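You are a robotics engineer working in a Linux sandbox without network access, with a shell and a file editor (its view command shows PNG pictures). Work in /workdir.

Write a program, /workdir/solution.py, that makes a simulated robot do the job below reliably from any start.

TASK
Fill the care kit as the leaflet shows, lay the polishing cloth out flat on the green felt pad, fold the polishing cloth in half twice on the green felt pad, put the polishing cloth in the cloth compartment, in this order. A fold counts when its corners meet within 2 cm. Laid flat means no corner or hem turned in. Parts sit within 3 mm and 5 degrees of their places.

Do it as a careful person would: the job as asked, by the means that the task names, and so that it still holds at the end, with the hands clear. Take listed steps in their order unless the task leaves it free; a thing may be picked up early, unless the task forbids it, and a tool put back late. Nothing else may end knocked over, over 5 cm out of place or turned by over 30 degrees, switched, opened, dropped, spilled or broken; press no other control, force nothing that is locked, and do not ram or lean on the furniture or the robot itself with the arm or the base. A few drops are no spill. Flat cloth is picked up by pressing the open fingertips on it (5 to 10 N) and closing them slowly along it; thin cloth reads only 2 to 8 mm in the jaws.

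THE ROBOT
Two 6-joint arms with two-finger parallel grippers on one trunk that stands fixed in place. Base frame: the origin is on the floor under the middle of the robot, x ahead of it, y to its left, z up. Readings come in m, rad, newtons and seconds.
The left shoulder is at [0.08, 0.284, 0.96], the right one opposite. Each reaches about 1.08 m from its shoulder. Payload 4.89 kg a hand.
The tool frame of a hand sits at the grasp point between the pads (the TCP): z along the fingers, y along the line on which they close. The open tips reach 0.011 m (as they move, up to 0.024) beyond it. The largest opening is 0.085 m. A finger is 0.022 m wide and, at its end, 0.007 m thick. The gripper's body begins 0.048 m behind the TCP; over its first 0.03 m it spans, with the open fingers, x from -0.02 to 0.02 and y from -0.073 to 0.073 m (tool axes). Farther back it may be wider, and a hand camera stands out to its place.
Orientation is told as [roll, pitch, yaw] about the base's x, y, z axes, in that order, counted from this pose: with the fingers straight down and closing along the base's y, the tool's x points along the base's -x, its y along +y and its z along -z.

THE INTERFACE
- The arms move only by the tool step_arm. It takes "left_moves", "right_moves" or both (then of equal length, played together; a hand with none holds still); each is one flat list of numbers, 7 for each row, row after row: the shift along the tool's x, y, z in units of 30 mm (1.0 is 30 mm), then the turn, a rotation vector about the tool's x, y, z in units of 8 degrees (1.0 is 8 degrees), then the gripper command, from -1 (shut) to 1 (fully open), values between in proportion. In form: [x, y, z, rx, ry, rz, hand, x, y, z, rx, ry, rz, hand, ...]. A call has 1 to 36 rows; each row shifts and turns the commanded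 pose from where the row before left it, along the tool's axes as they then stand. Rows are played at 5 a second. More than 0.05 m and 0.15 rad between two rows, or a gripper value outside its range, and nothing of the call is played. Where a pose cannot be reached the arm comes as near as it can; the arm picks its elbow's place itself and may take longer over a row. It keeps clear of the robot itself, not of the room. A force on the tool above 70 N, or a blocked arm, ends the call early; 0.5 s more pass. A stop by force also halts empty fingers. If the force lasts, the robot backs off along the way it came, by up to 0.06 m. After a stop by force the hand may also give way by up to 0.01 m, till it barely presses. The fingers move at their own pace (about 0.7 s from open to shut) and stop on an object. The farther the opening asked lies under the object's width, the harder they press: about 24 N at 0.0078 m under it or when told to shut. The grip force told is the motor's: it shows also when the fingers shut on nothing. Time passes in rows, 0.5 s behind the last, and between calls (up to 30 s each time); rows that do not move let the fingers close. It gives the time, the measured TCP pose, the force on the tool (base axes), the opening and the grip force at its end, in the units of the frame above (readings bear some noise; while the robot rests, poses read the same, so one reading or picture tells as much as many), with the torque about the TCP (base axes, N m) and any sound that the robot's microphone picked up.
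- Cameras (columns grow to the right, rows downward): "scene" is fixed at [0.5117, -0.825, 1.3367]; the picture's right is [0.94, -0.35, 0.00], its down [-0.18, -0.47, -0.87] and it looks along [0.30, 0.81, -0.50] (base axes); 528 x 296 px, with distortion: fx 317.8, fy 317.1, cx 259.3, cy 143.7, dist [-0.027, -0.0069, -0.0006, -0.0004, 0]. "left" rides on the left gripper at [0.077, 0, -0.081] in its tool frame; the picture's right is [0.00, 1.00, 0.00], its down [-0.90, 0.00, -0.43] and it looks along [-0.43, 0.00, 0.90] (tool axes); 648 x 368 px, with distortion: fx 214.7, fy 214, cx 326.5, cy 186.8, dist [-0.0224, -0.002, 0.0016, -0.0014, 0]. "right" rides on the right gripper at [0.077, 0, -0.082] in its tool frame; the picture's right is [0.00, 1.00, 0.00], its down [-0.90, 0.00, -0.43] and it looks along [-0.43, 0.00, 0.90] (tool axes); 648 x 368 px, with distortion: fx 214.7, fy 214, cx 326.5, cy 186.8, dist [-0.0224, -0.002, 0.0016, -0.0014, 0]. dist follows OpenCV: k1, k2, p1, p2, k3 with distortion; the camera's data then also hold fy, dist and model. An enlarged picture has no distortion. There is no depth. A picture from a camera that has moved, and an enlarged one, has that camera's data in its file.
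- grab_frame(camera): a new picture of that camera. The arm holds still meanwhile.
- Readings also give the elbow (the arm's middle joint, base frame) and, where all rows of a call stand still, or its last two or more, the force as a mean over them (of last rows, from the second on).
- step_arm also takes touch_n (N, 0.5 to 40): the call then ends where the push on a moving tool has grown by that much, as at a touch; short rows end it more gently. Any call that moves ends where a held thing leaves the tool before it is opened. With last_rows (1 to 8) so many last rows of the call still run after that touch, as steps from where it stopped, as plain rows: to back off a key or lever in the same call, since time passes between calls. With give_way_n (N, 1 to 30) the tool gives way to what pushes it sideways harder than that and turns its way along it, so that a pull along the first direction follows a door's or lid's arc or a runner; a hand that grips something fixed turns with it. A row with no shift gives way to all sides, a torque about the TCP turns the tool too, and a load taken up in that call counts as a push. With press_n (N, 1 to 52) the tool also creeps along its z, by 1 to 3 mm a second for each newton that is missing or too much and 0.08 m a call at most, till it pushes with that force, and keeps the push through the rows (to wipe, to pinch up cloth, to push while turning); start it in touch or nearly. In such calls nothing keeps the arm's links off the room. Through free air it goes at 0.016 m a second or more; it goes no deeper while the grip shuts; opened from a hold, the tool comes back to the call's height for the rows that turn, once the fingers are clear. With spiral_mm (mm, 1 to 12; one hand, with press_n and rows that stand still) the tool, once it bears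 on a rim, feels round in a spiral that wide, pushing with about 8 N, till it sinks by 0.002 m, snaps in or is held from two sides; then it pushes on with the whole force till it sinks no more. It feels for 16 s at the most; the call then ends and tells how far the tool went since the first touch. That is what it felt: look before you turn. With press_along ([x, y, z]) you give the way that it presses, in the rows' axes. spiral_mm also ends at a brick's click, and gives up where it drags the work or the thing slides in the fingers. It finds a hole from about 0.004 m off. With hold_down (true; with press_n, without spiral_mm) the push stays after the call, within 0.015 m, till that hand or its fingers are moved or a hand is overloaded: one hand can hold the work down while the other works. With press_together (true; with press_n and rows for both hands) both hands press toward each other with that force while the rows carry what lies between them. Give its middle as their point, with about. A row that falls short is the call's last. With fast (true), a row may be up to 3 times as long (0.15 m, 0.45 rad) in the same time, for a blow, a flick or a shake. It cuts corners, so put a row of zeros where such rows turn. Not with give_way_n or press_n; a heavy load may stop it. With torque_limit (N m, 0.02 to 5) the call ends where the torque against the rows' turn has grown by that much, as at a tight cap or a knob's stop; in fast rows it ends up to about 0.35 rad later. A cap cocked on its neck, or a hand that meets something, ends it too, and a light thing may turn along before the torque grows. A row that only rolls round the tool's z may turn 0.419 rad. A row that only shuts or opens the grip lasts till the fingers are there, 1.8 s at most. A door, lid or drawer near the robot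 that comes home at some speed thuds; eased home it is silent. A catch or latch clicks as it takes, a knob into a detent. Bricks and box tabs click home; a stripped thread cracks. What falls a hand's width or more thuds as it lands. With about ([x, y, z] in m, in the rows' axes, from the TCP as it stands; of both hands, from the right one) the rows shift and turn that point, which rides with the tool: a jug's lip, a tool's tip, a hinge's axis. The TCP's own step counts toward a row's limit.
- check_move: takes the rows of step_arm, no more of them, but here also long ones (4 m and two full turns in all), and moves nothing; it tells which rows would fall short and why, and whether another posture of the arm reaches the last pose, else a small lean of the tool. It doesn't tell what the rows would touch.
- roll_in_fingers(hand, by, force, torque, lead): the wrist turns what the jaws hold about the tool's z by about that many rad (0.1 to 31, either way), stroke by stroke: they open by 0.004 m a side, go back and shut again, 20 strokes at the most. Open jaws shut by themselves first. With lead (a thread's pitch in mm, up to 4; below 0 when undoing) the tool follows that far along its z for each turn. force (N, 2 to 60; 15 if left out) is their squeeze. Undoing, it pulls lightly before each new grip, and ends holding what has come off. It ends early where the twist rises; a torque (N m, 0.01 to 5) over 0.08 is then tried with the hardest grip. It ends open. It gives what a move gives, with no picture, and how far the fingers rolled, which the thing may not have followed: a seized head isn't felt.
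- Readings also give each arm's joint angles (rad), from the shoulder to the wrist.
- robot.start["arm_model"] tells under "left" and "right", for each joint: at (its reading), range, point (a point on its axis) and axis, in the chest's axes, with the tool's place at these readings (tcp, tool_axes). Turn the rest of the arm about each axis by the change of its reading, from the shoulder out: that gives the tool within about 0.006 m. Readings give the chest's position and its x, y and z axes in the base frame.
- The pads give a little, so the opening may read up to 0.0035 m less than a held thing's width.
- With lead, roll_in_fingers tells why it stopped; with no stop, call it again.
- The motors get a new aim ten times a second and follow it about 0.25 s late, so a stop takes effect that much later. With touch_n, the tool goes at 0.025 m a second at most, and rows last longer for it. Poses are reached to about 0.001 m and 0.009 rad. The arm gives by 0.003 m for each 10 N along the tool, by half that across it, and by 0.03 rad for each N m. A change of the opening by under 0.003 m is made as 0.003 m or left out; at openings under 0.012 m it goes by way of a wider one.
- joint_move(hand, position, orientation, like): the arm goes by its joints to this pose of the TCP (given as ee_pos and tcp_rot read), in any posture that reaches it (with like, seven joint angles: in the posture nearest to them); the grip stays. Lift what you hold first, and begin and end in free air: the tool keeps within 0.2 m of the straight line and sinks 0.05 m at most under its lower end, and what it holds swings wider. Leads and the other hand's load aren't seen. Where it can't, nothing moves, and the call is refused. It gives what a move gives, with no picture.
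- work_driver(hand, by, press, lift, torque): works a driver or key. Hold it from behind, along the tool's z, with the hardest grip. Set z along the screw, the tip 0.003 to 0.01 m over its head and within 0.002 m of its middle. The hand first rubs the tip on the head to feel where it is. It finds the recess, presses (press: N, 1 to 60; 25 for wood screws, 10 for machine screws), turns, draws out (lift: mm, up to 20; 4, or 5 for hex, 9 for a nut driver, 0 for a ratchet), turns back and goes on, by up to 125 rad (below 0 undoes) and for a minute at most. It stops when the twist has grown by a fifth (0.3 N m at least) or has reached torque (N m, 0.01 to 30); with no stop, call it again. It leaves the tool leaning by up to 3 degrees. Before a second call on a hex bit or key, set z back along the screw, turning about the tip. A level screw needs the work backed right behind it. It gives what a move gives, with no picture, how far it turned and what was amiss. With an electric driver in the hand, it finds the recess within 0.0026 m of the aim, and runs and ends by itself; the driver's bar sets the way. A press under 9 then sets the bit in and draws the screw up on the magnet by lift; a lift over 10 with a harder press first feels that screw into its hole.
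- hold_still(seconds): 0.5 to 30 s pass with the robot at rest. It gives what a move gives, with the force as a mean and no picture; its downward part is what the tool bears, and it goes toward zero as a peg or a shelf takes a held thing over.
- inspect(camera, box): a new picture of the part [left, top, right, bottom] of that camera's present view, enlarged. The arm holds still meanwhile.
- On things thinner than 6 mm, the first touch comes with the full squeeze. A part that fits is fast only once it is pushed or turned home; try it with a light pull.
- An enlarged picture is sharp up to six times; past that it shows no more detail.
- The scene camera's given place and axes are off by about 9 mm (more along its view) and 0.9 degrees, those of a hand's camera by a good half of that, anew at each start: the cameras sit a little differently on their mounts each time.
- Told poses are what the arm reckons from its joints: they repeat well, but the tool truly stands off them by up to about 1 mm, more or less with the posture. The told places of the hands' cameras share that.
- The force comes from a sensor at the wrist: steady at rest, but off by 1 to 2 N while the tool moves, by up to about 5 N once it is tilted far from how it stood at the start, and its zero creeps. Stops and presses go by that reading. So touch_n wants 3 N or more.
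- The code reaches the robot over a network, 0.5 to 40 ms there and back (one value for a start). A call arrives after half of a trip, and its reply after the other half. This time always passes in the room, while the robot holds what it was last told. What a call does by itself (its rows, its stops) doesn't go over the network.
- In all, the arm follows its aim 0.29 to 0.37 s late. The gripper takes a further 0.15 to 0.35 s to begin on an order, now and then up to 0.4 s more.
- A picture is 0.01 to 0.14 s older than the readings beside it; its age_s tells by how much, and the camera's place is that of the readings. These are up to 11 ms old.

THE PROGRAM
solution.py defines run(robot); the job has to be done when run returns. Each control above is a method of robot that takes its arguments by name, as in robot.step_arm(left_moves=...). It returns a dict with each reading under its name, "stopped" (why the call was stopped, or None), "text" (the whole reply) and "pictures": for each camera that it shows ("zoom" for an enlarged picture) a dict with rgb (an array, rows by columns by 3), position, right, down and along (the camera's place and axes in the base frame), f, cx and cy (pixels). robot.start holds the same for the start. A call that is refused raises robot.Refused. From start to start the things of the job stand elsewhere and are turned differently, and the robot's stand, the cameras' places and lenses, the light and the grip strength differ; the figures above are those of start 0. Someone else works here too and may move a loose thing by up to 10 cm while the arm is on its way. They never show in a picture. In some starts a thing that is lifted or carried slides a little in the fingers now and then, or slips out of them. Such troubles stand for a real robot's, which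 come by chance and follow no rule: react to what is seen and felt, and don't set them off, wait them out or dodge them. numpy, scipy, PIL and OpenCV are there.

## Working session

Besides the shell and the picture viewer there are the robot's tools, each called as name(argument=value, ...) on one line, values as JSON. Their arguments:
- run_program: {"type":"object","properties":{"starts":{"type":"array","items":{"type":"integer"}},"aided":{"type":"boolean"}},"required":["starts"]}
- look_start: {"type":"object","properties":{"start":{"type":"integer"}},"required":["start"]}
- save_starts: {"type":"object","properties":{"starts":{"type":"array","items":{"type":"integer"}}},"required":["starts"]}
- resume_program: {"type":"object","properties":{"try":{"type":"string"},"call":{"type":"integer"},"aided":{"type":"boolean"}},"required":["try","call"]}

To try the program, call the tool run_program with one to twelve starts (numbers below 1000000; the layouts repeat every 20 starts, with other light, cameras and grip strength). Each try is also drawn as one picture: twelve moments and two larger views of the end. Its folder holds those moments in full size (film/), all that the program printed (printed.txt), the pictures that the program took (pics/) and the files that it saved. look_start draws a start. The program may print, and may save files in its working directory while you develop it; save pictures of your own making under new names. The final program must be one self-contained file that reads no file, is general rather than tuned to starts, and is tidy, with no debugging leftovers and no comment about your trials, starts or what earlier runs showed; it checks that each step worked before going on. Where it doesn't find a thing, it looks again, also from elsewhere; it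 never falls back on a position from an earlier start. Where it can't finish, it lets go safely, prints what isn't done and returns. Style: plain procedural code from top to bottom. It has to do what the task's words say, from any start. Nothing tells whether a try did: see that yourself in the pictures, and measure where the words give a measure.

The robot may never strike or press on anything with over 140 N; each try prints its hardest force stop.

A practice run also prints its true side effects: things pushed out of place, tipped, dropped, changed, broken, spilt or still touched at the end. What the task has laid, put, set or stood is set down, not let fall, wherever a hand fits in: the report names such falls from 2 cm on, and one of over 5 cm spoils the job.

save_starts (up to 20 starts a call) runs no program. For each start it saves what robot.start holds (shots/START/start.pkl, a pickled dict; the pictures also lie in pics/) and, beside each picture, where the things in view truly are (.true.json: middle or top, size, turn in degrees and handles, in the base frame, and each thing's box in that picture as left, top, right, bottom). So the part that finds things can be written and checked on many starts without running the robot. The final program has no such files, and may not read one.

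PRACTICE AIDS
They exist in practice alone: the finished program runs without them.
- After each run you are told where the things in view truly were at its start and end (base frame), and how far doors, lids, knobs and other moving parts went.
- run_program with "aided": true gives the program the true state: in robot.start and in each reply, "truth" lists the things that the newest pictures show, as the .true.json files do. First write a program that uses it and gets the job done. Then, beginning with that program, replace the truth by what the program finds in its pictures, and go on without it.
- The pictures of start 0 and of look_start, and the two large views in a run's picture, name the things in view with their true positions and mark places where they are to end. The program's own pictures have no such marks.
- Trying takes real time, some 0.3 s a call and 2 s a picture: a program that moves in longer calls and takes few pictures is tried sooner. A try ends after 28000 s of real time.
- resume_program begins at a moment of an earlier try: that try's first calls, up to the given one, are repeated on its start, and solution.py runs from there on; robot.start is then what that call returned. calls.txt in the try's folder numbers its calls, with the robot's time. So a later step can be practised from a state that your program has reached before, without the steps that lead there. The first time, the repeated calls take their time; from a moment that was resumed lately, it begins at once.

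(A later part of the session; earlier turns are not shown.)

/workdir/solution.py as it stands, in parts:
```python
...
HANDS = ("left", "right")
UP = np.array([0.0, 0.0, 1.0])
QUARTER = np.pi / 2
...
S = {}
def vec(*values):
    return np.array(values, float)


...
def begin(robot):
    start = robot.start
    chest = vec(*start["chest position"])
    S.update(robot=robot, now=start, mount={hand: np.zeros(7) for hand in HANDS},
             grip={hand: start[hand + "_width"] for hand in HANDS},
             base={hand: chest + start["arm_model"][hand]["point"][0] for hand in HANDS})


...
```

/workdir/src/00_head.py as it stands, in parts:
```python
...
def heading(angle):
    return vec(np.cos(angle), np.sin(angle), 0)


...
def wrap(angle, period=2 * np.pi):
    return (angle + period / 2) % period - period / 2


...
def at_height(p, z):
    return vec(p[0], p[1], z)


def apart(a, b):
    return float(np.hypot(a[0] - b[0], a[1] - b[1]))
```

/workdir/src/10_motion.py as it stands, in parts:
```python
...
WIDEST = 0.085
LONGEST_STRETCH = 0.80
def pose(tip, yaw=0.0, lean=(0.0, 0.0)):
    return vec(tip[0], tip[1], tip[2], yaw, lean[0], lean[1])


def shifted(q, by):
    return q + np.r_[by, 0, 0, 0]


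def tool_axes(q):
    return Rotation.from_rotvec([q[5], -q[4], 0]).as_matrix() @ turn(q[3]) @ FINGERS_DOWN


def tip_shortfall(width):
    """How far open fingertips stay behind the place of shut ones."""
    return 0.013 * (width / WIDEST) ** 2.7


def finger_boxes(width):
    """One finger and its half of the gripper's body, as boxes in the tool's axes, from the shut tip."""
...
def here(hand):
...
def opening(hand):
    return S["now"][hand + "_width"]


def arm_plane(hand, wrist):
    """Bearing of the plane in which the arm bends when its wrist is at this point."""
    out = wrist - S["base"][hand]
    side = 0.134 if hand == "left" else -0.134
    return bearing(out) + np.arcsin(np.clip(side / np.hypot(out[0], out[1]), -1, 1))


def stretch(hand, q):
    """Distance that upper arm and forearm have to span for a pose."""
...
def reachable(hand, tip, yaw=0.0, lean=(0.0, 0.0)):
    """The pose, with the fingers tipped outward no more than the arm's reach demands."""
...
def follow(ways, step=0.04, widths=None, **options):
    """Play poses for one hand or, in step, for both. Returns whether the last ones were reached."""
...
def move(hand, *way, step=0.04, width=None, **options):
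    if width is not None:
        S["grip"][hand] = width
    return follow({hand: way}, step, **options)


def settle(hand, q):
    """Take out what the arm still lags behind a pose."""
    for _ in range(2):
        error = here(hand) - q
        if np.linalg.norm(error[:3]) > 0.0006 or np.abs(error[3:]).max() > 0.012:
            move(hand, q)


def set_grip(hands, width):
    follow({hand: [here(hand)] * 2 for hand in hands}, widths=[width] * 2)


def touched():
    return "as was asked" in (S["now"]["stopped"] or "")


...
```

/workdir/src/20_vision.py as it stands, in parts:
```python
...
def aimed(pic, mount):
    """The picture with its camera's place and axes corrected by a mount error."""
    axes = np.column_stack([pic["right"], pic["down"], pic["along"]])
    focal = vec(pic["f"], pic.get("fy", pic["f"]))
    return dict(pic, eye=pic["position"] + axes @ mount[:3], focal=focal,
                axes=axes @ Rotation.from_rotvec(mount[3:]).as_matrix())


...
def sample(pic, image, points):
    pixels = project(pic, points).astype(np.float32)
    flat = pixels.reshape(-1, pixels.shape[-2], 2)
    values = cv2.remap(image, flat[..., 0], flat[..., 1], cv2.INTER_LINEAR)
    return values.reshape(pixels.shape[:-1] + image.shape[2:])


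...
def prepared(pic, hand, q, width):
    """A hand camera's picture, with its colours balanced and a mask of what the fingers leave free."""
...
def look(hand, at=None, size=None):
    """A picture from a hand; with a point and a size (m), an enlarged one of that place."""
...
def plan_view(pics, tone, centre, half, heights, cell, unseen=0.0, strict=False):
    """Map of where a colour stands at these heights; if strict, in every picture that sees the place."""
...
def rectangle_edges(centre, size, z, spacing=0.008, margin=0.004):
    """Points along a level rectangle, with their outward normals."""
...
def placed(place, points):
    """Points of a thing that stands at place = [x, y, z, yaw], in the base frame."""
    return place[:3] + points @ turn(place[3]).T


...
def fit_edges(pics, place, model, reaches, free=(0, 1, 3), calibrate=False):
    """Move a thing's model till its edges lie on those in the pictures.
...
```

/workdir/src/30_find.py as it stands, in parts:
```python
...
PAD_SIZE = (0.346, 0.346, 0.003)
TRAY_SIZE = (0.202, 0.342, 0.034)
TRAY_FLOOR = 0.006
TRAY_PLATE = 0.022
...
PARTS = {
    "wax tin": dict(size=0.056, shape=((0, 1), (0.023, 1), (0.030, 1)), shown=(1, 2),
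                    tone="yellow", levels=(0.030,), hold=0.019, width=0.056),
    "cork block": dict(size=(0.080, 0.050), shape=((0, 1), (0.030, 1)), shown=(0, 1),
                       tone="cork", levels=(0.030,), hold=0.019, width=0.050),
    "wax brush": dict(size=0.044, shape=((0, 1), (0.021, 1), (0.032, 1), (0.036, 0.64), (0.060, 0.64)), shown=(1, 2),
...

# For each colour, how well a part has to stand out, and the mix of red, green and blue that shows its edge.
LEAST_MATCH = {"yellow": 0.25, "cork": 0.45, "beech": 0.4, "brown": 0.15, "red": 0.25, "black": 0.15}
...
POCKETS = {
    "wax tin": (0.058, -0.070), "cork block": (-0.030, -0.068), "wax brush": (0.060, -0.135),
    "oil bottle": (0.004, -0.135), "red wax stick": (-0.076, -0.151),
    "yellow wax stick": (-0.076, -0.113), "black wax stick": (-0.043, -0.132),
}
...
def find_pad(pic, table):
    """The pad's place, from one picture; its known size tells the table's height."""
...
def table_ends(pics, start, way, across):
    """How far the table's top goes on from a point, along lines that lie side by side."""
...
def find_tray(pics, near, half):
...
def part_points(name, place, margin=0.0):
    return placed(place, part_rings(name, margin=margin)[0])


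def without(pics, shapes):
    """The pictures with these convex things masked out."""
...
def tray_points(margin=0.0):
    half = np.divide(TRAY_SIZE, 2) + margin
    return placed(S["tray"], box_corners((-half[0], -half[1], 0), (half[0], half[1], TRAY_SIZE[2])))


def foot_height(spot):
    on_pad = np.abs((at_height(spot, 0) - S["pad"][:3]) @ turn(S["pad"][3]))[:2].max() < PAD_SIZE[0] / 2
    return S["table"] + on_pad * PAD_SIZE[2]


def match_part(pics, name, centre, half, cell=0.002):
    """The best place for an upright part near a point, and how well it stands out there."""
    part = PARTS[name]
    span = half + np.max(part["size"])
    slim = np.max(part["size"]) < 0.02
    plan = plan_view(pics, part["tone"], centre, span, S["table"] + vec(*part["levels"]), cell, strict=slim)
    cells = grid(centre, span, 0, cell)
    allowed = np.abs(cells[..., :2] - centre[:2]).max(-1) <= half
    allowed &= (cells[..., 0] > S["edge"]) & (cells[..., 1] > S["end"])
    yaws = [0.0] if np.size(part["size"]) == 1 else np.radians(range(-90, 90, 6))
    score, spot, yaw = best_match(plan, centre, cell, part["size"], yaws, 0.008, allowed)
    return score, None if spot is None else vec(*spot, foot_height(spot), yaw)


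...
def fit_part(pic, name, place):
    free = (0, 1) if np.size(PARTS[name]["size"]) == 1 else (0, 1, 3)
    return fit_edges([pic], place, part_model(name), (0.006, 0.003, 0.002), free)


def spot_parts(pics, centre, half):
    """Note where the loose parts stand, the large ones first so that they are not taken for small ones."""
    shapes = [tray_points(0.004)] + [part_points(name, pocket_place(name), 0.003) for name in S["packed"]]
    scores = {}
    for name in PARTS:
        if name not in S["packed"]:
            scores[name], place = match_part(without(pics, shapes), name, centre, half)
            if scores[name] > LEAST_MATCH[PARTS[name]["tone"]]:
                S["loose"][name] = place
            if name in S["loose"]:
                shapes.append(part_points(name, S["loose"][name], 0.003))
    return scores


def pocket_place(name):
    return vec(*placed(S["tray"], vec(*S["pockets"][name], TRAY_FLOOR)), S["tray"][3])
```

```bash
cd /workdir && python3 - <<'EOF'
s=open('src/30_find.py').read()
s=s.replace('''def match_part(pics, name, centre, half, cell=0.002):''','''def match_part(pics, name, centre, half, cell=0.002, foot=None):''')
s=s.replace('''    plan = plan_view(pics, part["tone"], centre, span, S["table"] + vec(*part["levels"]), cell, strict=slim)
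''','''    heights = (foot or S["table"]) + vec(*part["levels"])
    plan = plan_view(pics, part["tone"], centre, span, heights, cell, strict=slim)
''').replace("vec(*spot, foot_height(spot), yaw)","vec(*spot, foot or foot_height(spot), yaw)")
old=s[s.index('def spot_parts('):]
new='''def pocket_place(name):
    return vec(*placed(S["tray"], vec(*S["pockets"][name], TRAY_FLOOR)), S["tray"][3])


def packed_shapes(margin=0.003):
    return [part_points(name, pocket_place(name), margin) for name in S["packed"]]


def loose_shapes(but=None, margin=0.003):
    return [part_points(name, place, margin) for name, place in S["loose"].items() if name != but]


def spot_parts(pics, centre, half):
    """Note where the loose parts stand, the large ones first so that they are not taken for small ones."""
    S["loose"] = {}
    for name in PARTS:
        if name not in S["packed"]:
            masked = without(pics, [tray_points(0.004)] + packed_shapes() + loose_shapes())
            score, place = match_part(masked, name, centre, half)
            if score > LEAST_MATCH[PARTS[name]["tone"]]:
                S["loose"][name] = place


def parts_unmoved(pic):
    """Refine the places of the loose parts in a picture. False if one of them has gone from its place."""
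    for name, place in S["loose"].items():
        masked = without([pic], packed_shapes() + loose_shapes(but=name))[0]
        if sample(masked, masked["free"], part_points(name, place)[None]).mean() > 0.8:
            masked = without([masked], [tray_points(0.002)])
            score, found = match_part(masked, name, place, 0.03, 0.001)
            if score < 0.8 * LEAST_MATCH[PARTS[name]["tone"]]:
                return False
            S["loose"][name] = found
    return True


'''
s=s.replace(old,new)
open('src/30_find.py','w').write(s)
EOF
cat > src/35_survey.py <<'EOF'
# ---------------------------------------------------------------- getting to know the bench

class Stuck(Exception):
    """The job cannot go on."""


def view_pose(hand, place, x, y, z, yaw=0.0, lean=0.0):
    return reachable(hand, placed(place, vec(x, y, z)), place[3] + yaw, lean * heading(place[3])[:2])


def park(hand):
    """Take a hand up and off to its own side."""
    q = here(hand)
    high = max(q[2], S["table"] + 0.2)
    side = S["pad"][1] + (0.36 if hand == "left" else -0.5)
    move(hand, reachable(hand, at_height(q, high), q[3]), pose(vec(S["edge"], side, S["table"] + 0.25)), step=0.048)


def sight_pad():
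    pic = prepared(S["robot"].start["pictures"]["left"], "left", here("left"), opening("left"))
    for y, lean in ((0.2, (0, 0)), (0.3, (0.3, -0.3)), (0.4, (0.3, 0.3))):
        pad = find_pad(pic, 0.75)
        if pad is not None:
            return pad
        move("left", pose(vec(0.65, y, 1.1), 0, lean), width=0)
        pic = look("left")
    raise Stuck("the felt pad was not found")


def feel_table():
    """The table's height, from a touch on the pad."""
    spot = placed(S["pad"], vec(-0.06, 0.05, 0))
    move("left", pose(spot + 0.04 * UP), step=0.048)
    move("left", pose(spot - 0.05 * UP), step=0.005, touch_n=3)
    if not touched():
        raise Stuck("the felt pad is not where it was seen")
    return here("left")[2] - PAD_SIZE[2]


def sight_tray(near):
    """The tray's place, seen from above a point or else from both sides of it."""
    for aside in (0.0, -0.15, 0.15):
        move("right", view_pose("right", vec(*near[:2], S["table"], 0), -0.15, aside, 0.24, 0, -0.1), step=0.048)
        masked = without([look("right")], S["in hand"]() if S["in hand"] else [])
        tray = find_tray(masked, near, 0.25)
        if tray is not None:
            return tray
    raise Stuck("the tray was not found")


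def overview(aside=0.0):
    """Two pictures of the table's front part, from which the loose parts are placed."""
    pics = []
    tray = vec(*S["tray"][:3], 0)
    for y in sorted((0.08, -0.22), key=lambda y: abs(tray[1] + y - here("right")[1])):
        q = view_pose("right", tray, -0.15 + abs(aside), y + aside, 0.22, 3 * aside, -0.2)
        move("right", q, step=0.048, width=0)
        pics.append(look("right"))
    if S["end"] is None:
        start = vec(S["edge"] + 0.12, tray[1] - 0.18, S["table"])
        end = table_ends(pics, start, vec(0, -1, 0), np.linspace(-0.1, 0.1, 21))
        S["end"] = start[1] - (end or 0.4)
    spot_parts(pics, tray[:3] + (-0.08, -0.05, 0), 0.45)


def survey():
    """Find the pad, the table and the tray, and with them how the hand cameras truly sit."""
    S.update({"packed": [], "loose": {}, "pockets": POCKETS, "end": None, "in hand": None})
    S["pad"] = sight_pad()
    move("left", view_pose("left", S["pad"], -0.06, 0, 0.24), step=0.048, width=0)
    S["grey"].clear()
    pics = {"left": [look("left")], "right": []}
    again = find_pad(pics["left"][0], S["pad"][2])
    S["pad"] = S["pad"] if again is None else again
    S["pad"][2] = S["table"] = feel_table()
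    move("left", shifted(here("left"), 0.1 * UP), step=0.048)
    S["grip"]["right"] = 0
    S["tray"] = sight_tray(S["pad"][:3] + (0.05, -0.4, 0))
    for left, right in (((-0.04, 0.02, 0.22, 1.4), (-0.03, -0.10, 0.13, 1.4)),
                        ((-0.08, 0.10, 0.12, 0, 0.5), (-0.06, -0.08, 0.24, 0, 0.45)),
                        ((-0.04, 0.00, 0.22, -1.5), (-0.03, -0.13, 0.13, -1.4))):
        follow({"left": [view_pose("left", S["pad"], *left)], "right": [view_pose("right", S["tray"], *right)]}, 0.048)
        for hand in HANDS:
            pics[hand].append(look(hand))
    S["pad"] = fit_edges(pics["left"], S["pad"], pad_model, (0.02, 0.008, 0.004), calibrate=True)[0]
    S["tray"] = fit_edges(pics["right"], S["tray"], tray_model, (0.016, 0.008, 0.004, 0.003), calibrate=True)[0]
    rim = placed(S["pad"], vec(-PAD_SIZE[0] / 2, 0, 0))
    corrected = [aimed(pic, S["mount"]["left"]) for pic in pics["left"]]
    margin = table_ends(corrected, rim, vec(-1, 0, 0), np.linspace(-0.15, 0.15, 31))
    if margin is None:
        raise Stuck("the table's front edge was not found")
    S["edge"] = rim[0] - margin
    park("left")


EOF
cat > src/40_kit.py <<'EOF'
# ---------------------------------------------------------------- filling the kit

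CAMERA_BOX = ((0.02, 0.0, -0.14), (0.10, 0.035, -0.09))
HOVER = 0.118
POCKET_DEPTH = TRAY_PLATE - TRAY_FLOOR


def tray_rims():
    """Points on the tops of the tray's walls and of its divider."""
    rims = [rectangle_edges((0, 0), np.subtract(TRAY_SIZE[:2], 2 * inset), z, 0.004, 0)[0]
            for inset in (0, TRAY_WALL) for z in (TRAY_SIZE[2], TRAY_SIZE[2] - 0.006)]
    divider = [(x, y, TRAY_SIZE[2]) for x in np.arange(-0.096, 0.097, 0.004) for y in (-0.031, -0.025)]
    return placed(S["tray"], np.concatenate(rims + [divider]))


def obstacles(but=None):
    return np.concatenate([tray_rims()] + packed_shapes(0) + loose_shapes(but, 0))


def clearance(q, width, points, more=()):
    """The least gap between these points and the hand."""
    local = (points[np.linalg.norm(points[:, :2] - q[:2], axis=1) < 0.13] - q[:3]) @ tool_axes(q)
    local[:, 1] = np.abs(local[:, 1])
    gap = 0.05
    for low, high in (*finger_boxes(width), CAMERA_BOX, *more):
        out = np.maximum(low - local, local - high)
        gap = (np.linalg.norm(np.maximum(out, 0), axis=1) + np.minimum(out.max(1), 0)).min(initial=gap)
    return gap


def grasp_pose(name, place, grasp):
    """The hand's pose on a part that stands at a place. It leans only in the plane of the pads."""
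    yaw = place[3] + grasp["turn"]
    height = PARTS[name]["hold"] + 0.011 * abs(np.sin(grasp["lean"])) - tip_shortfall(grasp["width"])
    return pose(place[:3] + grasp["along"] * heading(yaw) + height * UP, yaw, grasp["lean"] * heading(yaw)[:2])


def within_reach(q):
    outward = arm_plane("right", q[:3])
    return abs(q[3] - outward) < 2.9 and all(stretch("right", shifted(q, z * UP)) < LONGEST_STRETCH for z in (0, 0.1))


def plan_grasp(name, goal):
    """The grasp, and the turns of the part at both ends, that leave the fingers the most room."""
    part, place, near = PARTS[name], S["loose"][name], obstacles(but=name)
    if np.size(part["size"]) == 1:
        kinds = [dict(turn=0.0, along=0.0, width=part["width"])]
        starts, ends = np.radians(range(-130, 131, 10)), goal[3] + np.radians(range(-100, 101, 5))
    else:
        kinds = [dict(turn=0.0, along=a, width=part["size"][1]) for a in (0, -0.012, 0.012, -0.022, 0.022)]
        kinds += [dict(turn=QUARTER, along=0.0, width=part["size"][0])]
        starts, ends = wrap(place[3], np.pi) + np.pi * vec(-1, 0, 1), goal[3] + np.pi * vec(-1, 0)
    options = []
    for kind in kinds:
        for end in ends:
            for lean in np.arange(0, 0.45, 0.03) * np.sign(np.cos(end + kind["turn"] - arm_plane("right", goal[:3]))):
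                grasp = dict(kind, lean=lean, end=end - goal[3])
                q = grasp_pose(name, vec(*goal[:3], end), grasp)
                if within_reach(q) and abs(q[3]) < 2:
                    room = clearance(q, kind["width"] + 0.005, near)
                    worth = min(room, 0.004) - 0.0004 * abs(q[3]) - 0.004 * abs(lean) - 0.05 * abs(kind["along"])
                    options.append((worth - 0.003 * (kind["width"] > 0.07), room, grasp))
                    break
    best = None
    for worth, room, grasp in sorted(options, key=lambda option: -option[0])[:8]:
        for start in starts:
            for spare in (0.02, 0.012):
                trial = dict(grasp, start=start, open=min(grasp["width"] + spare, WIDEST))
                q = grasp_pose(name, vec(*place[:3], start), trial)
                if within_reach(q):
                    gap = clearance(q, trial["open"], near)
                    total = worth + min(gap, 0.008) + 0.1 * spare - 0.0005 * abs(start - goal[3] - grasp["end"])
                    if best is None or total > best[0]:
                        best = (total, dict(trial, room=min(room, gap)))
    return best and best[1]


def start_place(name, grasp):
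    place = S["loose"][name]
    is_round = np.size(PARTS[name]["size"]) == 1
    return vec(*place[:3], grasp["start"] + (0 if is_round else wrap(place[3] - grasp["start"], np.pi)))


def rise(hand, z):
    q = here(hand)
    if q[2] < z - 0.005:
        move(hand, shifted(q, (z - q[2]) * UP))


def pick_part(name, goal):
    """Take hold of a part. Returns the grasp, or None if the part was not where it had been seen."""
    grasp = plan_grasp(name, goal)
    for _ in range(3):
        if grasp is None:
            return None
        seen = S["loose"][name]
        q = grasp_pose(name, start_place(name, grasp), grasp)
        move("right", shifted(q, (S["table"] + HOVER - q[2]) * UP), step=0.048, width=grasp["open"])
        pic = look("right", seen[:3] + 0.03 * UP, 0.24)
        if not parts_unmoved(pic):
            return None
        S["loose"][name], met = fit_part(without([pic], loose_shapes(but=name))[0], name, S["loose"][name])
        if met < 0.35:
            return None
        q = grasp_pose(name, start_place(name, grasp), grasp)
        if apart(seen, S["loose"][name]) < 0.012 and \
                clearance(q, grasp["open"], obstacles(but=name)) > min(grasp["room"], 0.004) - 0.002:
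            break
        grasp = plan_grasp(name, goal)
    else:
        return None
    clear = shifted(q, (PARTS[name]["height"] - PARTS[name]["hold"] + 0.012) * UP)
    move("right", clear)
    move("right", q, step=0.005, touch_n=5)
    if S["now"]["stopped"]:
        return None
    settle("right", q)
    set_grip(["right"], 0)
    if abs(opening("right") - grasp["width"] + 0.001) > 0.004:
        set_grip(["right"], grasp["open"])
        return None
    return grasp


def held_place(name, grasp):
    """Where the part in the right hand is, going by the hand's pose."""
    q = here("right")
    yaw = q[3] - grasp["turn"]
    return vec(*(q[:3] - grasp_pose(name, vec(0, 0, 0, yaw), grasp)[:3]), yaw)


def carry_part(name, grasp, q):
    """Bring the held part over a pose, no higher than what stands on the way demands."""
    part, start, near = PARTS[name], here("right"), obstacles(but=name)
    half = np.max(part["size"]) / 2 + abs(grasp["along"])
    load = ((-half, 0, -0.03), (half, half, part["hold"] + half * abs(grasp["lean"])))
    for lift in np.arange(0.042, 0.12, 0.006):
        a, b = (shifted(p, (start[2] + lift - p[2]) * UP) for p in (start, q))
        if min(clearance(a + (b - a) * k, grasp["width"], near, [load]) for k in np.linspace(0.1, 0.9, 25)) > 0.006:
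            break
    return move("right", a, step=0.02) and move("right", b, step=0.03)


def follow_tray(pic, shapes=()):
    """Refit the tray, which lies loose. False if it is no longer near its place."""
    masked = without([pic], packed_shapes() + loose_shapes() + list(shapes))
    place, met = fit_edges(masked, S["tray"], tray_model, (0.005, 0.003, 0.002))
    if met > 0.55:
        S["tray"] = place
    return met > 0.55


def seat_part(name, grasp):
    """Lower the held part into its pocket, feeling for the pocket if it lands on the rim."""
    goal = pocket_place(name) + (0, 0, 0, grasp["end"])
    q = grasp_pose(name, goal, grasp)
    above = shifted(q, (POCKET_DEPTH + 0.007) * UP)
    move("right", above, step=0.02)
    settle("right", above)
    move("right", shifted(q, -0.003 * UP), step=0.003, touch_n=4)
    if here("right")[2] - q[2] > 0.6 * POCKET_DEPTH:
        down = tool_axes(q).T @ -UP
        move("right", here("right"), press_n=8, spiral_mm=4, press_along=[float(v) for v in down])
        move("right", pose(at_height(here("right"), q[2] - 0.003), q[3], q[4:]), step=0.003, touch_n=4)
    return here("right")[2] - q[2] < 0.6 * POCKET_DEPTH and opening("right") > grasp["width"] - 0.006


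def pack_part(name):
    grasp = pick_part(name, pocket_place(name))
    if grasp is None:
        return False
    del S["loose"][name]
    goal = pocket_place(name) + (0, 0, 0, grasp["end"])
    if carry_part(name, grasp, grasp_pose(name, goal, grasp)):
        pic = look("right", goal[:3], 0.26)
        follow_tray(pic, [part_points(name, held_place(name, grasp), 0.005)])
        if seat_part(name, grasp):
            S["packed"].append(name)
    set_grip(["right"], grasp["width"] + 0.005)
    return name in S["packed"]


def fill_kit():
    overview()
    for name in PARTS:
        for attempt in range(4):
            if attempt or name not in S["loose"]:
                overview((0, 0, 0.06, -0.06)[attempt])
            done = name in S["loose"] and pack_part(name)
            rise("right", S["table"] + HOVER)
            if done:
                break


EOF
python3 - <<'EOF'
s=open('/workdir/src/30_find.py').read()
s=s.replace('''# For each colour, how well''','''for _part in PARTS.values():
    _part["height"] = _part["shape"][-1][0]

# For each colour, how well''')
open('/workdir/src/30_find.py','w').write(s)
EOF
cat > dev/t8.py <<'EOF'
exec(open('dev/off.py').read())
import json,time
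for s in range(20):
    T={}
    for f in glob.glob(f'/workdir/shots/{s}/pics/*.true.json'): T.update({t['name']:t for t in json.load(open(f))['things']})
    P=vec(*T['green felt pad']['top']); C=P+vec(0.067,-0.385,0)
    S.update(packed=[],pockets=POCKETS,table=0.74,base={'left':vec(.06,.42,.96),'right':vec(.06,-.42,.96)},pad=vec(*P[:2],.74,0),tray=vec(*C[:2],.74,0))
    S['loose']={n:vec(*T[n]['centre'][:2],0.74,np.radians(T[n].get('yaw',0)+90)) for n in PARTS if n in T}
    out=[];t0=time.time()
    for n in PARTS:
        if n not in S['loose']: out.append('??'); continue
        g=plan_grasp(n,pocket_place(n))
        out.append(f"{g['room']*1000:4.1f} {np.degrees(g['start']+g['turn']):4.0f}>{np.degrees(g['end']+g['turn']):4.0f} l{g['lean']:.2f}"+(f" a{g['along']*1000:.0f} w{g['width']*1000:.0f}" if 'cork' in n else ''))
        del S['loose'][n]; S['packed'].append(n)
    print(s,' |'.join(out),round(time.time()-t0,1))
EOF
python3 dev/t8.py
```

```text
0  3.5   40>  40 l0.15 | 1.5   88>   0 l0.00 a0 w50 |14.5    0>   0 l0.12 |12.7    0>   0 l0.00 | 6.2    0>   0 l0.00 | 4.2    0>   0 l0.00 |13.0    0>   0 l0.00 1.9
1  3.5   50>  40 l0.15 | 1.5    2>   0 l0.00 a0 w50 |14.5    0>   0 l0.12 |12.7    0>   0 l0.00 | 6.2    0>   0 l0.00 | 4.2    0>   0 l0.00 |13.0    0>   0 l0.00 1.8
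2  3.4   50>  40 l0.12 | 1.5    0>   0 l0.00 a0 w50 |14.5    0>   0 l0.12 |12.7    0>   0 l0.00 | 6.2    0>   0 l0.00 | 4.2    0>   0 l0.00 |13.0    0>   0 l0.00 1.7
3  3.0  -40> -40 l0.00 | 1.5    0>   0 l0.00 a0 w50 |14.4    0>   0 l0.00 |12.7    0>   0 l0.00 | 6.2    0>   0 l0.00 | 4.2    0>   0 l0.00 |13.0    0>   0 l0.00 1.5
4  3.0  -40> -40 l0.00 | 1.5   -3>   0 l0.00 a0 w50 |10.1  -20> -20 l0.00 |12.7    0>   0 l0.00 | 6.2    0>   0 l0.00 | 4.2    0>   0 l0.00 |13.0    0>   0 l0.00 1.9
5  3.0   40>  40 l0.00 | 1.5    4>   0 l0.00 a0 w50 |14.4    0>   0 l0.00 |12.7    0>   0 l0.00 | 6.2    0>   0 l0.00 | 4.2    0>   0 l0.00 |13.0    0>   0 l0.00 1.7
6  3.0  -40> -40 l0.00 | 1.5   19>   0 l0.00 a0 w50 |14.4    0>   0 l0.00 |12.7    0>   0 l0.00 | 6.2    0>   0 l0.00 | 4.2    0>   0 l0.00 |13.0    0>   0 l0.00 1.6
7  3.0  -40> -40 l0.00 | 1.5   16>   0 l0.00 a0 w50 |10.9   30>  15 l0.00 |12.7    0>   0 l0.00 | 6.2    0>   0 l0.00 | 4.2    0>   0 l0.00 |13.0    0>   0 l0.00 1.8
8  3.4   40>  40 l0.12 | 1.5    9>   0 l0.00 a12 w50 |14.5    0>   0 l0.12 |12.7    0>   0 l0.00 | 6.2    0>   0 l0.00 | 4.2    0>   0 l0.00 | 5.3  -70> -20 l0.00 2.0
9  3.0  -40> -40 l0.00 | 1.5    9>   0 l0.00 a0 w50 |14.4    0>   0 l0.00 |10.0   30>  15 l0.00 | 6.2    0>   0 l0.00 | 4.2    0>   0 l0.00 |13.0    0>   0 l0.00 1.7
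10  3.0  -40> -40 l0.00 | 1.5   -5>   0 l0.00 a22 w50 |14.4    0>   0 l0.00 |12.7    0>   0 l0.00 | 6.2    0>   0 l0.00 | 4.2    0>   0 l0.00 |13.0    0>   0 l0.00 1.7
11  3.0  -40> -40 l0.00 | 5.4  -80> -90 l-0.00 a0 w80 |14.4    0>   0 l0.00 |12.7    0>   0 l0.00 | 6.2    0>   0 l0.00 | 4.2    0>   0 l0.00 |13.0    0>   0 l0.00 2.1
12  3.0  -40> -40 l0.00 | 5.4   90>  90 l-0.00 a0 w80 |14.4    0>   0 l0.00 |12.7    0>   0 l0.00 | 6.2    0>   0 l0.00 | 4.4  -20>  -5 l0.00 |13.0    0>   0 l0.00 1.6
13  3.0  -40> -40 l0.00 | 1.5  -90>   0 l0.00 a0 w50 |14.4    0>   0 l0.00 |12.7    0>   0 l0.00 | 6.2    0>   0 l0.00 | 4.2    0>   0 l0.00 |13.0    0>   0 l0.00 1.9
14  3.0  -40> -40 l0.00 | 1.5  -22>   0 l0.00 a0 w50 |14.4    0>   0 l0.00 | 9.0  -30> -20 l0.00 | 6.2    0>   0 l0.00 | 4.2    0>   0 l0.00 |13.0    0>   0 l0.00 2.0
15  3.0  -40> -40 l0.00 | 1.5    3>   0 l0.00 a0 w50 |14.4    0>   0 l0.00 |12.7    0>   0 l0.00 | 6.2    0>   0 l0.00 | 4.2    0>   0 l0.00 |13.0    0>   0 l0.00 2.1
16  3.0  -40> -40 l0.00 | 1.5   -7>   0 l0.00 a22 w50 |14.4    0>   0 l0.00 |12.7    0>   0 l0.00 | 6.2    0>   0 l0.00 | 4.2    0>   0 l0.00 |13.0    0>   0 l0.00 1.8
17  3.0  -40> -40 l0.00 | 1.5   76>   0 l0.00 a12 w50 |14.4    0>   0 l0.00 |12.7    0>   0 l0.00 | 6.2    0>   0 l0.00 | 4.2   30>   5 l0.00 |13.0    0>   0 l0.00 2.2
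18  3.0  -40> -40 l0.00 | 1.5  -73>   0 l0.00 a22 w50 |14.4    0>   0 l0.00 |12.7    0>   0 l0.00 | 6.2    0>   0 l0.00 | 4.2    0>   0 l0.00 |13.0    0>   0 l0.00 1.9
19  3.4   40>  40 l0.12 | 1.5  -24>   0 l0.00 a0 w50 |14.5    0>   0 l0.12 |12.7    0>   0 l0.00 | 6.2    0>   0 l0.00 | 4.8  -40> -40 l0.00 |13.0    0>   0 l0.00 2.1
```

```bash
cd /workdir && cat > dev/dbg.py <<'EOF'

# ---- dev helpers
import pickle, time, sys, traceback
D = dict(n=0, calls=0, truth={}, t0=time.time())
def log(*a):
    with open('log.txt', 'a') as f: print(*a, file=f)
def r3(v, k=4): return np.round(np.array(v, float), k).tolist()
def who():
    return '/'.join([f.name for f in traceback.extract_stack()[:-2] if f.name not in ('follow', 'move', '<module>', 'run', 'look', 'call', '<lambda>', '<listcomp>','<dictcomp>') and f.filename == who.__code__.co_filename][-2:])
class Spy:
    def __init__(s, robot): s.r = robot; s.start = robot.start; s.Refused = robot.Refused
    def __getattr__(s, name):
        def call(**kw):
            r = getattr(s.r, name)(**kw); D['calls'] += 1
            D['truth'].update({t['name']: t for t in r.get('truth') or []})
            if name in ('grab_frame', 'inspect'):
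                pic = dict(list(r['pictures'].values())[0]); h = kw['camera']; pic.update(hand=h, truth=r.get('truth'))
                if h in HANDS: pic.update(q=here(h), width=opening(h))
                pic['S'] = {k: v for k, v in S.items() if k not in ('robot', 'now') and not callable(v)}
                D['n'] += 1; D['last'] = r.get('truth'); tag = f"{D['n']:03d}_{who().split('/')[-1]}"
                pickle.dump(pic, open(tag + '.pkl', 'wb')); log(f"#{D['calls']} PIC {tag} {h}")
            else:
                old = S['now']; S['now'] = r
                for h in HANDS:
                    if h + '_moves' in kw or kw.get('hand') == h:
                        extra = [l[:160] for l in r['text'].split('\n') if not l.startswith(('chest', 'left joints', 'right joints', 'left_', 'right_', 't:', 'stopped'))]
                        log(f"#{D['calls']} t={r['t']:.1f} {who()} {h[0]} q={r3(here(h))} F={r[h+'_wrist_force']} w={r[h+'_width']}", (r['stopped'] or '')[:90], extra or '')
                S['now'] = old
            return r
        return call
def keep(tag): pickle.dump({k: v for k, v in S.items() if k not in ('robot', 'now') and not callable(v)}, open(f'{tag}.state', 'wb')); log('STATE', tag, D['calls'])
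def hook(name, after):
    f = globals()[name]
    def wrapped(*a, **k):
        out = f(*a, **k)
        try: after(out, *a, **k)
        except Exception as e: log('hook', name, repr(e))
        return out
    globals()[name] = wrapped
def seen(name): return {t['name']: t for t in D.get('last') or []}.get(name)
hook('fit_part', lambda o, pic, n, pl: log('   fit', n, r3(o[0]), round(o[1], 2), 'err', seen(n) and r3((o[0][:2] - seen(n)['centre'][:2]) * 1000, 1), seen(n) and seen(n)['centre']))
hook('follow_tray', lambda o, *a: log('   tray', o, r3(S['tray']), [(t['name'], t.get('centre'), t.get('yaw')) for t in D.get('last') or [] if 'tray' in t['name'] or (t['name'] in PARTS and t['name'] not in S['loose'] and t['name'] not in S['packed'])]))
hook('spot_parts', lambda o, *a: log('   spot', {n: round(apart(p, D['truth'][n]['centre']) * 1000) if n in D['truth'] else r3(p) for n, p in S['loose'].items()}))
hook('plan_grasp', lambda o, *a: log('   plan', o and {k: round(float(v), 3) for k, v in o.items()}))
hook('survey', lambda o: (log('   survey', {k: r3(S[k]) for k in ('pad', 'tray', 'edge', 'table')}, {h: r3(S['mount'][h] * 1000, 1) for h in HANDS}), keep('survey')))
EOF
cat > dev/r_kit.py <<'EOF'
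def run(robot):
    begin(Spy(robot)); survey(); fill_kit()
    print(S['packed'], S['now']['t'], round(time.time()-D['t0']))
EOF
cat > mk.sh <<'EOF'
#!/bin/bash
cd /workdir; cat src/*.py dev/dbg.py dev/$1.py > solution.py; python3 -m py_compile solution.py && python3 -m pyflakes solution.py 2>/dev/null | head
EOF
chmod +x mk.sh; ./mk.sh r_kit
```

```text
(no output)
```

run_program(starts=[40,51], aided=true)

```text
start 40: the program ran to its end; ended at 178 s after 132 calls; force stops 0; side effects: none; picture: runs/034_start40/film.png
truly, at the start (base frame, m): cork block middle [0.742, -0.123, 0.755], turned 178.0 degrees; wax tin middle [0.687, -0.008, 0.756], turned -85.0 degrees; wax brush middle [0.757, -0.22, 0.77], turned -63.0 degrees; oil bottle middle [0.757, -0.307, 0.786], turned -105.0 degrees; yellow wax stick middle [0.7, -0.277, 0.771], turned -88.0 degrees; red wax stick middle [0.686, -0.15, 0.771], turned 168.0 degrees; black wax stick middle [0.776, -0.425, 0.771], turned 149.0 degrees; polishing cloth middle [0.948, 0.533, 0.757], its own corners [[0.846, 0.575, 0.741], [0.845, 0.498, 0.75], [1.034, 0.529, 0.741], [0.968, 0.628, 0.742]], 30% lying open; green felt pad top [0.845, 0.215, 0.743], turned -90.0 degrees; cloth compartment top [0.912, -0.1, 0.746], turned -90.0 degrees; care kit tray middle [0.912, -0.17, 0.757], turned -90.0 degrees
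truly, at the end (base frame, m): cork block middle [0.881, -0.238, 0.761], turned -91.0 degrees; wax tin middle [0.97, -0.24, 0.762], turned -85.0 degrees; wax brush middle [0.971, -0.305, 0.776], turned -62.0 degrees; oil bottle middle [0.914, -0.305, 0.792], turned -105.0 degrees; yellow wax stick middle [0.834, -0.282, 0.777], turned -89.0 degrees; red wax stick middle [0.835, -0.32, 0.777], turned 167.0 degrees; black wax stick middle [0.869, -0.302, 0.777], turned 148.0 degrees; polishing cloth middle [0.948, 0.533, 0.757], its own corners [[0.846, 0.575, 0.741], [0.845, 0.498, 0.75], [1.034, 0.529, 0.741], [0.968, 0.628, 0.742]], 30% lying open; green felt pad top [0.845, 0.215, 0.743], turned -90.0 degrees; cloth compartment top [0.912, -0.1, 0.746], turned -90.0 degrees; care kit tray middle [0.912, -0.17, 0.757], turned -90.0 degrees; leaflet middle [1.145, -0.18, 0.873], turned -94.0 degrees
['wax tin', 'cork block', 'wax brush', 'oil bottle', 'red wax stick', 'yellow wax stick', 'black wax stick'] 178.0 322

start 51: the program ran to its end; ended at 192 s after 138 calls; force stops 0; side effects: none; picture: runs/034_start51/film.png
truly, at the start (base frame, m): cork block middle [0.687, -0.068, 0.755], turned -80.0 degrees; wax tin middle [0.674, -0.245, 0.756], turned -44.0 degrees; wax brush middle [0.73, -0.421, 0.77], turned -133.0 degrees; oil bottle middle [0.691, -0.147, 0.786], turned -55.0 degrees; yellow wax stick middle [0.627, -0.153, 0.771], turned -46.0 degrees; red wax stick middle [0.636, -0.349, 0.771], turned -123.0 degrees; black wax stick middle [0.728, -0.326, 0.771], turned -25.0 degrees; polishing cloth middle [0.772, 0.597, 0.755], its own corners [[0.661, 0.58, 0.741], [0.707, 0.512, 0.748], [0.853, 0.634, 0.741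], [0.731, 0.681, 0.741]], 33% lying open; green felt pad top [0.795, 0.215, 0.743], turned -90.0 degrees; cloth compartment top [0.862, -0.1, 0.746], turned -90.0 degrees; care kit tray middle [0.862, -0.17, 0.757], turned -90.0 degrees
truly, at the end (base frame, m): cork block middle [0.833, -0.239, 0.761], turned -90.0 degrees; wax tin middle [0.92, -0.241, 0.762], turned -44.0 degrees; wax brush middle [0.922, -0.305, 0.776], turned -133.0 degrees; oil bottle middle [0.866, -0.305, 0.792], turned -55.0 degrees; yellow wax stick middle [0.786, -0.284, 0.777], turned -45.0 degrees; red wax stick middle [0.785, -0.321, 0.777], turned -123.0 degrees; black wax stick middle [0.819, -0.303, 0.777], turned -25.0 degrees; polishing cloth middle [0.772, 0.597, 0.755], its own corners [[0.661, 0.58, 0.741], [0.707, 0.512, 0.748], [0.853, 0.634, 0.741], [0.731, 0.681, 0.741]], 33% lying open; green felt pad top [0.795, 0.215, 0.743], turned -90.0 degrees; cloth compartment top [0.862, -0.1, 0.746], turned -90.0 degrees; care kit tray middle [0.862, -0.17, 0.757], turned -90.0 degrees; leaflet middle [1.125, -0.057, 0.873], turned -104.0 degrees
['wax tin', 'cork block', 'wax brush', 'oil bottle', 'red wax stick', 'yellow wax stick', 'black wax stick'] 191.5 321
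```

```bash
cd /workdir && cut -c1-260 runs/034_start40/log.txt | head -75; grep -hE "^   (fit|tray|spot|surv)" runs/034_start51/log.txt | cut -c1-260
```

```text
#1 t=2.8 wrapped/survey l q=[0.7785, 0.2211, 0.9802, 0.005, 0.002, 0.002] F=[0.3, 0.6, 0.0] w=0.0  
#2 PIC 001_survey left
#3 t=5.6 survey/feel_table l q=[0.7783, 0.2645, 0.7796, 0.005, 0.002, 0.003] F=[0.2, 0.5, -0.1] w=0.0  
#4 t=8.0 survey/feel_table l q=[0.778, 0.2656, 0.7449, 0.005, -0.004, -0.003] F=[0.2, -0.1, -0.1] w=0.0 stopped in row 9 (left hand): the force on the tool changed by as much as was asked; the c 
#5 t=9.2 wrapped/survey l q=[0.7781, 0.2656, 0.8444, 0.005, -0.004, -0.003] F=[-0.2, -0.4, -0.7] w=0.0  
#6 t=11.2 survey/sight_tray r q=[0.739, -0.183, 0.9819, -0.0019, -0.098, -0.0028] F=[-0.7, -0.3, 0.2] w=0.0  
#7 PIC 002_sight_tray right
#8 t=14.4 wrapped/survey l q=[0.7994, 0.2377, 0.9632, 1.407, 0.0033, 0.0015] F=[0.1, 0.0, -0.1] w=0.0  
#8 t=14.4 wrapped/survey r q=[0.8795, -0.2685, 0.8716, 1.393, 0.0009, 0.0049] F=[-0.5, 0.5, 0.4] w=0.0  
#9 PIC 003_survey left
#10 PIC 004_survey right
#11 t=18.0 wrapped/survey l q=[0.758, 0.3155, 0.8613, 0.01, 0.498, 0.005] F=[-0.3, -1.3, -0.7] w=0.0  
#11 t=18.0 wrapped/survey r q=[0.8497, -0.2493, 0.9818, -0.0094, 0.442, -0.006] F=[1.6, -0.1, -0.6] w=0.0  
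#12 PIC 005_survey left
#13 PIC 006_survey right
#14 t=21.8 wrapped/survey l q=[0.7988, 0.2174, 0.9627, -1.492, 0.0022, -0.0018] F=[0.0, -0.2, -0.2] w=0.0  
#14 t=21.8 wrapped/survey r q=[0.8797, -0.3002, 0.8726, -1.412, 0.0053, -0.0012] F=[-0.3, 0.0, 0.1] w=0.0  
#15 PIC 007_survey left
#16 PIC 008_survey right
#17 t=25.3 survey/park l q=[0.6449, 0.5764, 0.9928, -0.002, -0.005, -0.002] F=[-0.1, -0.8, -0.1] w=0.0  
   survey {'pad': [0.8452, 0.2157, 0.7419, 0.0062], 'tray': [0.9111, -0.1715, 0.7419, -0.0017], 'edge': 0.6442, 'table': 0.7419} {'left': [-3.6, 4.2, 0.4, -5.3, 3.5, 3.6], 'right': [-2.0, -0.1, -2.2, -4.1, -0.4, -6.3]}
STATE survey 17
#18 t=28.4 fill_kit/overview r q=[0.7613, -0.3918, 0.9619, -0.0004, -0.203, 0.004] F=[-1.1, 0.4, -0.4] w=0.0  
#19 PIC 009_overview right
#20 t=30.5 fill_kit/overview r q=[0.7601, -0.0906, 0.961, 0.0005, -0.201, -0.005] F=[-0.9, -0.8, 0.5] w=0.0  
#21 PIC 010_overview right
   spot {'wax tin': 2, 'cork block': 3, 'wax brush': 3, 'oil bottle': 2, 'red wax stick': 4, 'yellow wax stick': 5, 'black wax stick': 246}
   plan {'turn': 0.0, 'along': 0.0, 'width': 0.056, 'lean': 0.15, 'end': 0.698, 'start': 0.698, 'open': 0.076, 'room': 0.003}
#22 t=34.3 pack_part/pick_part r q=[0.69, -0.0076, 0.8606, 0.6998, 0.1191, 0.0977] F=[-0.2, -0.4, -0.3] w=0.0762  
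#23 PIC 011_pick_part right
   fit wax tin [0.6864, -0.0086, 0.7419, 0.0] 0.76 err [-0.6, -0.6] [0.687, -0.008, 0.756]
#24 t=35.6 pack_part/pick_part r q=[0.6867, -0.0086, 0.7811, 0.698, 0.1165, 0.0977] F=[0.1, 0.3, 0.2] w=0.0762  
#25 t=37.2 pack_part/pick_part r q=[0.6866, -0.009, 0.7577, 0.698, 0.1165, 0.0977] F=[-0.1, -0.3, 0.3] w=0.0762  
#26 t=38.1 pick_part/settle r q=[0.6859, -0.0083, 0.7587, 0.698, 0.1165, 0.0977] F=[-0.1, -0.2, -0.1] w=0.0762  
#27 t=38.9 pick_part/settle r q=[0.6864, -0.009, 0.7586, 0.6979, 0.1124, 0.0917] F=[-0.2, 0.3, 0.0] w=0.0762  
#28 t=41.1 pick_part/set_grip r q=[0.6863, -0.0089, 0.7587, 0.6979, 0.1124, 0.0917] F=[-0.3, 0.1, -0.1] w=0.055  
#29 t=42.3 pack_part/carry_part r q=[0.6866, -0.0085, 0.8118, 0.6979, 0.1108, 0.0904] F=[0.4, -0.1, -1.6] w=0.055  
#30 t=45.6 pack_part/carry_part r q=[0.9694, -0.2417, 0.8126, 0.6983, 0.1123, 0.0995] F=[-0.3, 0.3, -0.6] w=0.055  
#31 PIC 012_pack_part right
   tray True [0.911, -0.1715, 0.7419, -0.0017] [('wax tin', [0.97, -0.241, 0.809], -85.0), ('care kit tray', [0.912, -0.17, 0.757], -90.0)]
#32 t=46.7 pack_part/seat_part r q=[0.9683, -0.2417, 0.7869, 0.6892, 0.1139, 0.0977] F=[-0.1, 0.1, -0.1] w=0.055  
#33 t=47.5 seat_part/settle r q=[0.9695, -0.2416, 0.7873, 0.6995, 0.1208, 0.0925] F=[-0.4, 0.3, -0.9] w=0.055  
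#34 t=48.3 seat_part/settle r q=[0.9685, -0.2419, 0.7873, 0.6982, 0.113, 0.0987] F=[0.0, -0.3, -1.1] w=0.055  
#35 t=50.8 pack_part/seat_part r q=[0.9694, -0.2417, 0.7649, 0.6982, 0.1136, 0.0979] F=[0.1, 0.0, 0.2] w=0.055 stopped in row 9 (right hand): the force on the tool changed by as much as was asked; the  
#36 t=52.2 pack_part/set_grip r q=[0.9694, -0.2417, 0.7649, 0.6982, 0.1136, 0.0979] F=[-0.1, 0.1, -0.1] w=0.0608  
#37 t=53.5 fill_kit/rise r q=[0.9685, -0.2413, 0.8597, 0.6982, 0.1136, 0.0979] F=[0.3, 0.2, -0.5] w=0.0608  
   plan {'turn': 0.0, 'along': -0.012, 'width': 0.05, 'lean': 0.0, 'end': 0.0, 'start': -1.571, 'open': 0.07, 'room': 0.001}
#38 t=57.7 pack_part/pick_part r q=[0.7397, -0.1099, 0.8597, -1.576, 0.002, -0.002] F=[0.5, -0.6, -0.4] w=0.0701  
#39 PIC 013_pick_part right
   fit cork block [0.7412, -0.1246, 0.7419, -1.6058] 0.84 err [-0.8, -1.6] [0.742, -0.123, 0.755]
#40 t=59.0 pack_part/pick_part r q=[0.7415, -0.1127, 0.7805, -1.602, -0.0021, -0.0019] F=[-0.1, 0.0, 0.4] w=0.0701  
#41 t=60.6 pack_part/pick_part r q=[0.7417, -0.1125, 0.7589, -1.602, -0.0001, -0.002] F=[0.0, -0.4, 0.4] w=0.0701  
#42 t=61.4 pick_part/settle r q=[0.7416, -0.1128, 0.7575, -1.611, 0.0053, 0.0068] F=[0.1, -0.1, 0.3] w=0.0701  
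#43 t=63.6 pick_part/set_grip r q=[0.7417, -0.1129, 0.7577, -1.611, 0.0072, 0.0047] F=[-0.1, 0.0, 3.0] w=0.0499  
#44 t=65.1 pack_part/carry_part r q=[0.7416, -0.1128, 0.829, -1.611, 0.0062, 0.0048] F=[0.5, -0.3, -0.7] w=0.0499  
#45 t=68.2 pack_part/carry_part r q=[0.8695, -0.2391, 0.8294, 0.0, -0.005, 0.0] F=[-0.3, 0.2, 0.3] w=0.0499  
#46 PIC 014_pack_part right
   tray True [0.9131, -0.1718, 0.7419, -0.0136] [('cork block', [0.88, -0.239, 0.826], -90.0), ('care kit tray', [0.912, -0.17, 0.757], -90.0)]
#47 t=69.5 pack_part/seat_part r q=[0.8695, -0.2389, 0.787, -0.012, -0.005, -0.0019] F=[0.0, -0.2, -0.1] w=0.0499  
#48 t=70.3 seat_part/settle r q=[0.8707, -0.2397, 0.7864, -0.021, 0.007, -0.0001] F=[0.1, -0.5, -0.4] w=0.0499  
#49 t=71.1 seat_part/settle r q=[0.8705, -0.2391, 0.7865, -0.012, 0.0001, 0.005] F=[0.1, -0.2, -0.4] w=0.0499  
#50 t=73.7 pack_part/seat_part r q=[0.8706, -0.2389, 0.764, -0.01, -0.005, -0.0019] F=[0.5, -0.4, 0.6] w=0.0499 stopped in row 9 (right hand): the force on the tool changed by as much as was asked; the  
#51 t=75.1 pack_part/set_grip r q=[0.8706, -0.2393, 0.764, -0.01, -0.005, -0.0019] F=[0.3, -2.1, -0.5] w=0.0544  
#52 t=76.3 fill_kit/rise r q=[0.8697, -0.2389, 0.8599, -0.01, -0.003, -0.002] F=[0.1, -0.6, -0.2] w=0.0547  
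   plan {'turn': 0.0, 'along': 0.0, 'width': 0.028, 'lean': 0.12, 'end': 0.436, 'start': 0.698, 'open': 0.048, 'room': 0.01}
#53 t=78.7 pack_part/pick_part r q=[0.7572, -0.2228, 0.8603, 0.6979, 0.0948, 0.0769] F=[0.5, -0.1, 0.0] w=0.0477  
#54 PIC 015_pick_part right
#55 t=81.1 fill_kit/overview r q=[0.7638, -0.0924, 0.9622, 0.0038, -0.197, 0.0012] F=[-0.5, 0.1, 0.8] w=0.0  
#56 PIC 016_overview right
#57 t=83.2 fill_kit/overview r q=[0.7612, -0.3918, 0.9616, -0.0052, -0.206, 0.003] F=[-0.8, 0.3, -0.1] w=0.0  
#58 PIC 017_overview right
   spot {'wax brush': 4, 'oil bottle': 2, 'red wax stick': 4, 'yellow wax stick': 3, 'black wax stick': 2}
   plan {'turn': 0.0, 'along': 0.0, 'width': 0.028, 'lean': 0.12, 'end': 0.0, 'start': 0.0, 'open': 0.048, 'room': 0.014}
#59 t=86.1 pack_part/pick_part r q=[0.7575, -0.224, 0.8599, 0.0037, 0.121, -0.0045] F=[0.8, -0.7, 0.1] w=0.0477  
#60 PIC 018_pick_part right
   survey {'pad': [0.7942, 0.2138, 0.7414, 0.0099], 'tray': [0.861, -0.1702, 0.7414, 0.0005], 'edge': 0.5932, 'table': 0.7414} {'left': [2.1, 1.6, 5.4, 4.0, -0.1, -6.2], 'right': [-0.4, 3.4, -12.1, -4.6, 3.3, -2.7]}
   spot {'wax tin': 3, 'cork block': 2, 'wax brush': 2, 'oil bottle': 1, 'red wax stick': 2, 'yellow wax stick': 1, 'black wax stick': 1}
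   fit wax tin [0.6734, -0.2448, 0.7414, 0.0] 0.84 err [-0.6, 0.2] [0.674, -0.245, 0.756]
   tray True [0.8614, -0.1698, 0.7414, 0.002] [('wax tin', [0.919, -0.239, 0.804], -44.0), ('care kit tray', [0.862, -0.17, 0.757], -90.0)]
   fit cork block [0.6859, -0.0678, 0.7414, 0.1675] 0.84 err [-1.1, 0.2] [0.687, -0.068, 0.755]
   spot {'cork block': 3, 'wax brush': 1, 'oil bottle': 2, 'red wax stick': 1, 'yellow wax stick': 1, 'black wax stick': 2}
   fit cork block [0.6855, -0.0671, 0.7414, 0.1717] 0.86 err [-0.5, -0.1] [0.686, -0.067, 0.755]
   tray True [0.8614, -0.1703, 0.7414, 0.0024] [('cork block', [0.832, -0.239, 0.868], -90.0), ('care kit tray', [0.862, -0.17, 0.757], -90.0)]
   fit wax brush [0.7296, -0.4207, 0.7414, 0.0] 0.87 err [-0.4, 0.3] [0.73, -0.421, 0.77]
   tray True [0.8615, -0.17, 0.7414, -0.0005] [('wax brush', [0.922, -0.306, 0.813], -133.0), ('care kit tray', [0.862, -0.17, 0.757], -90.0)]
   fit oil bottle [0.6907, -0.1466, 0.7414, 0.0] 0.85 err [-0.3, 0.4] [0.691, -0.147, 0.786]
   tray True [0.861, -0.1702, 0.7414, 0.0011] [('oil bottle', [0.866, -0.306, 0.834], -56.0), ('care kit tray', [0.862, -0.17, 0.757], -90.0)]
   fit red wax stick [0.6361, -0.3494, 0.7414, 0.0] 1.0 err [0.1, -0.4] [0.636, -0.349, 0.771]
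   tray True [0.861, -0.1701, 0.7414, -0.0001] [('red wax stick', [0.785, -0.32, 0.843], -122.0), ('care kit tray', [0.862, -0.17, 0.757], -90.0)]
   fit yellow wax stick [0.6266, -0.1523, 0.7414, 0.0] 0.99 err [-0.4, 0.7] [0.627, -0.153, 0.771]
   tray True [0.8613, -0.1702, 0.7414, 0.0001] [('yellow wax stick', [0.787, -0.283, 0.814], -45.0), ('care kit tray', [0.862, -0.17, 0.757], -90.0)]
   fit black wax stick [0.7277, -0.3262, 0.7414, 0.0] 0.85 err [-0.3, -0.2] [0.728, -0.326, 0.771]
   tray True [0.8646, -0.17, 0.7414, 0.0013] [('black wax stick', [0.819, -0.303, 0.849], -25.0), ('care kit tray', [0.862, -0.17, 0.757], -90.0)]
```

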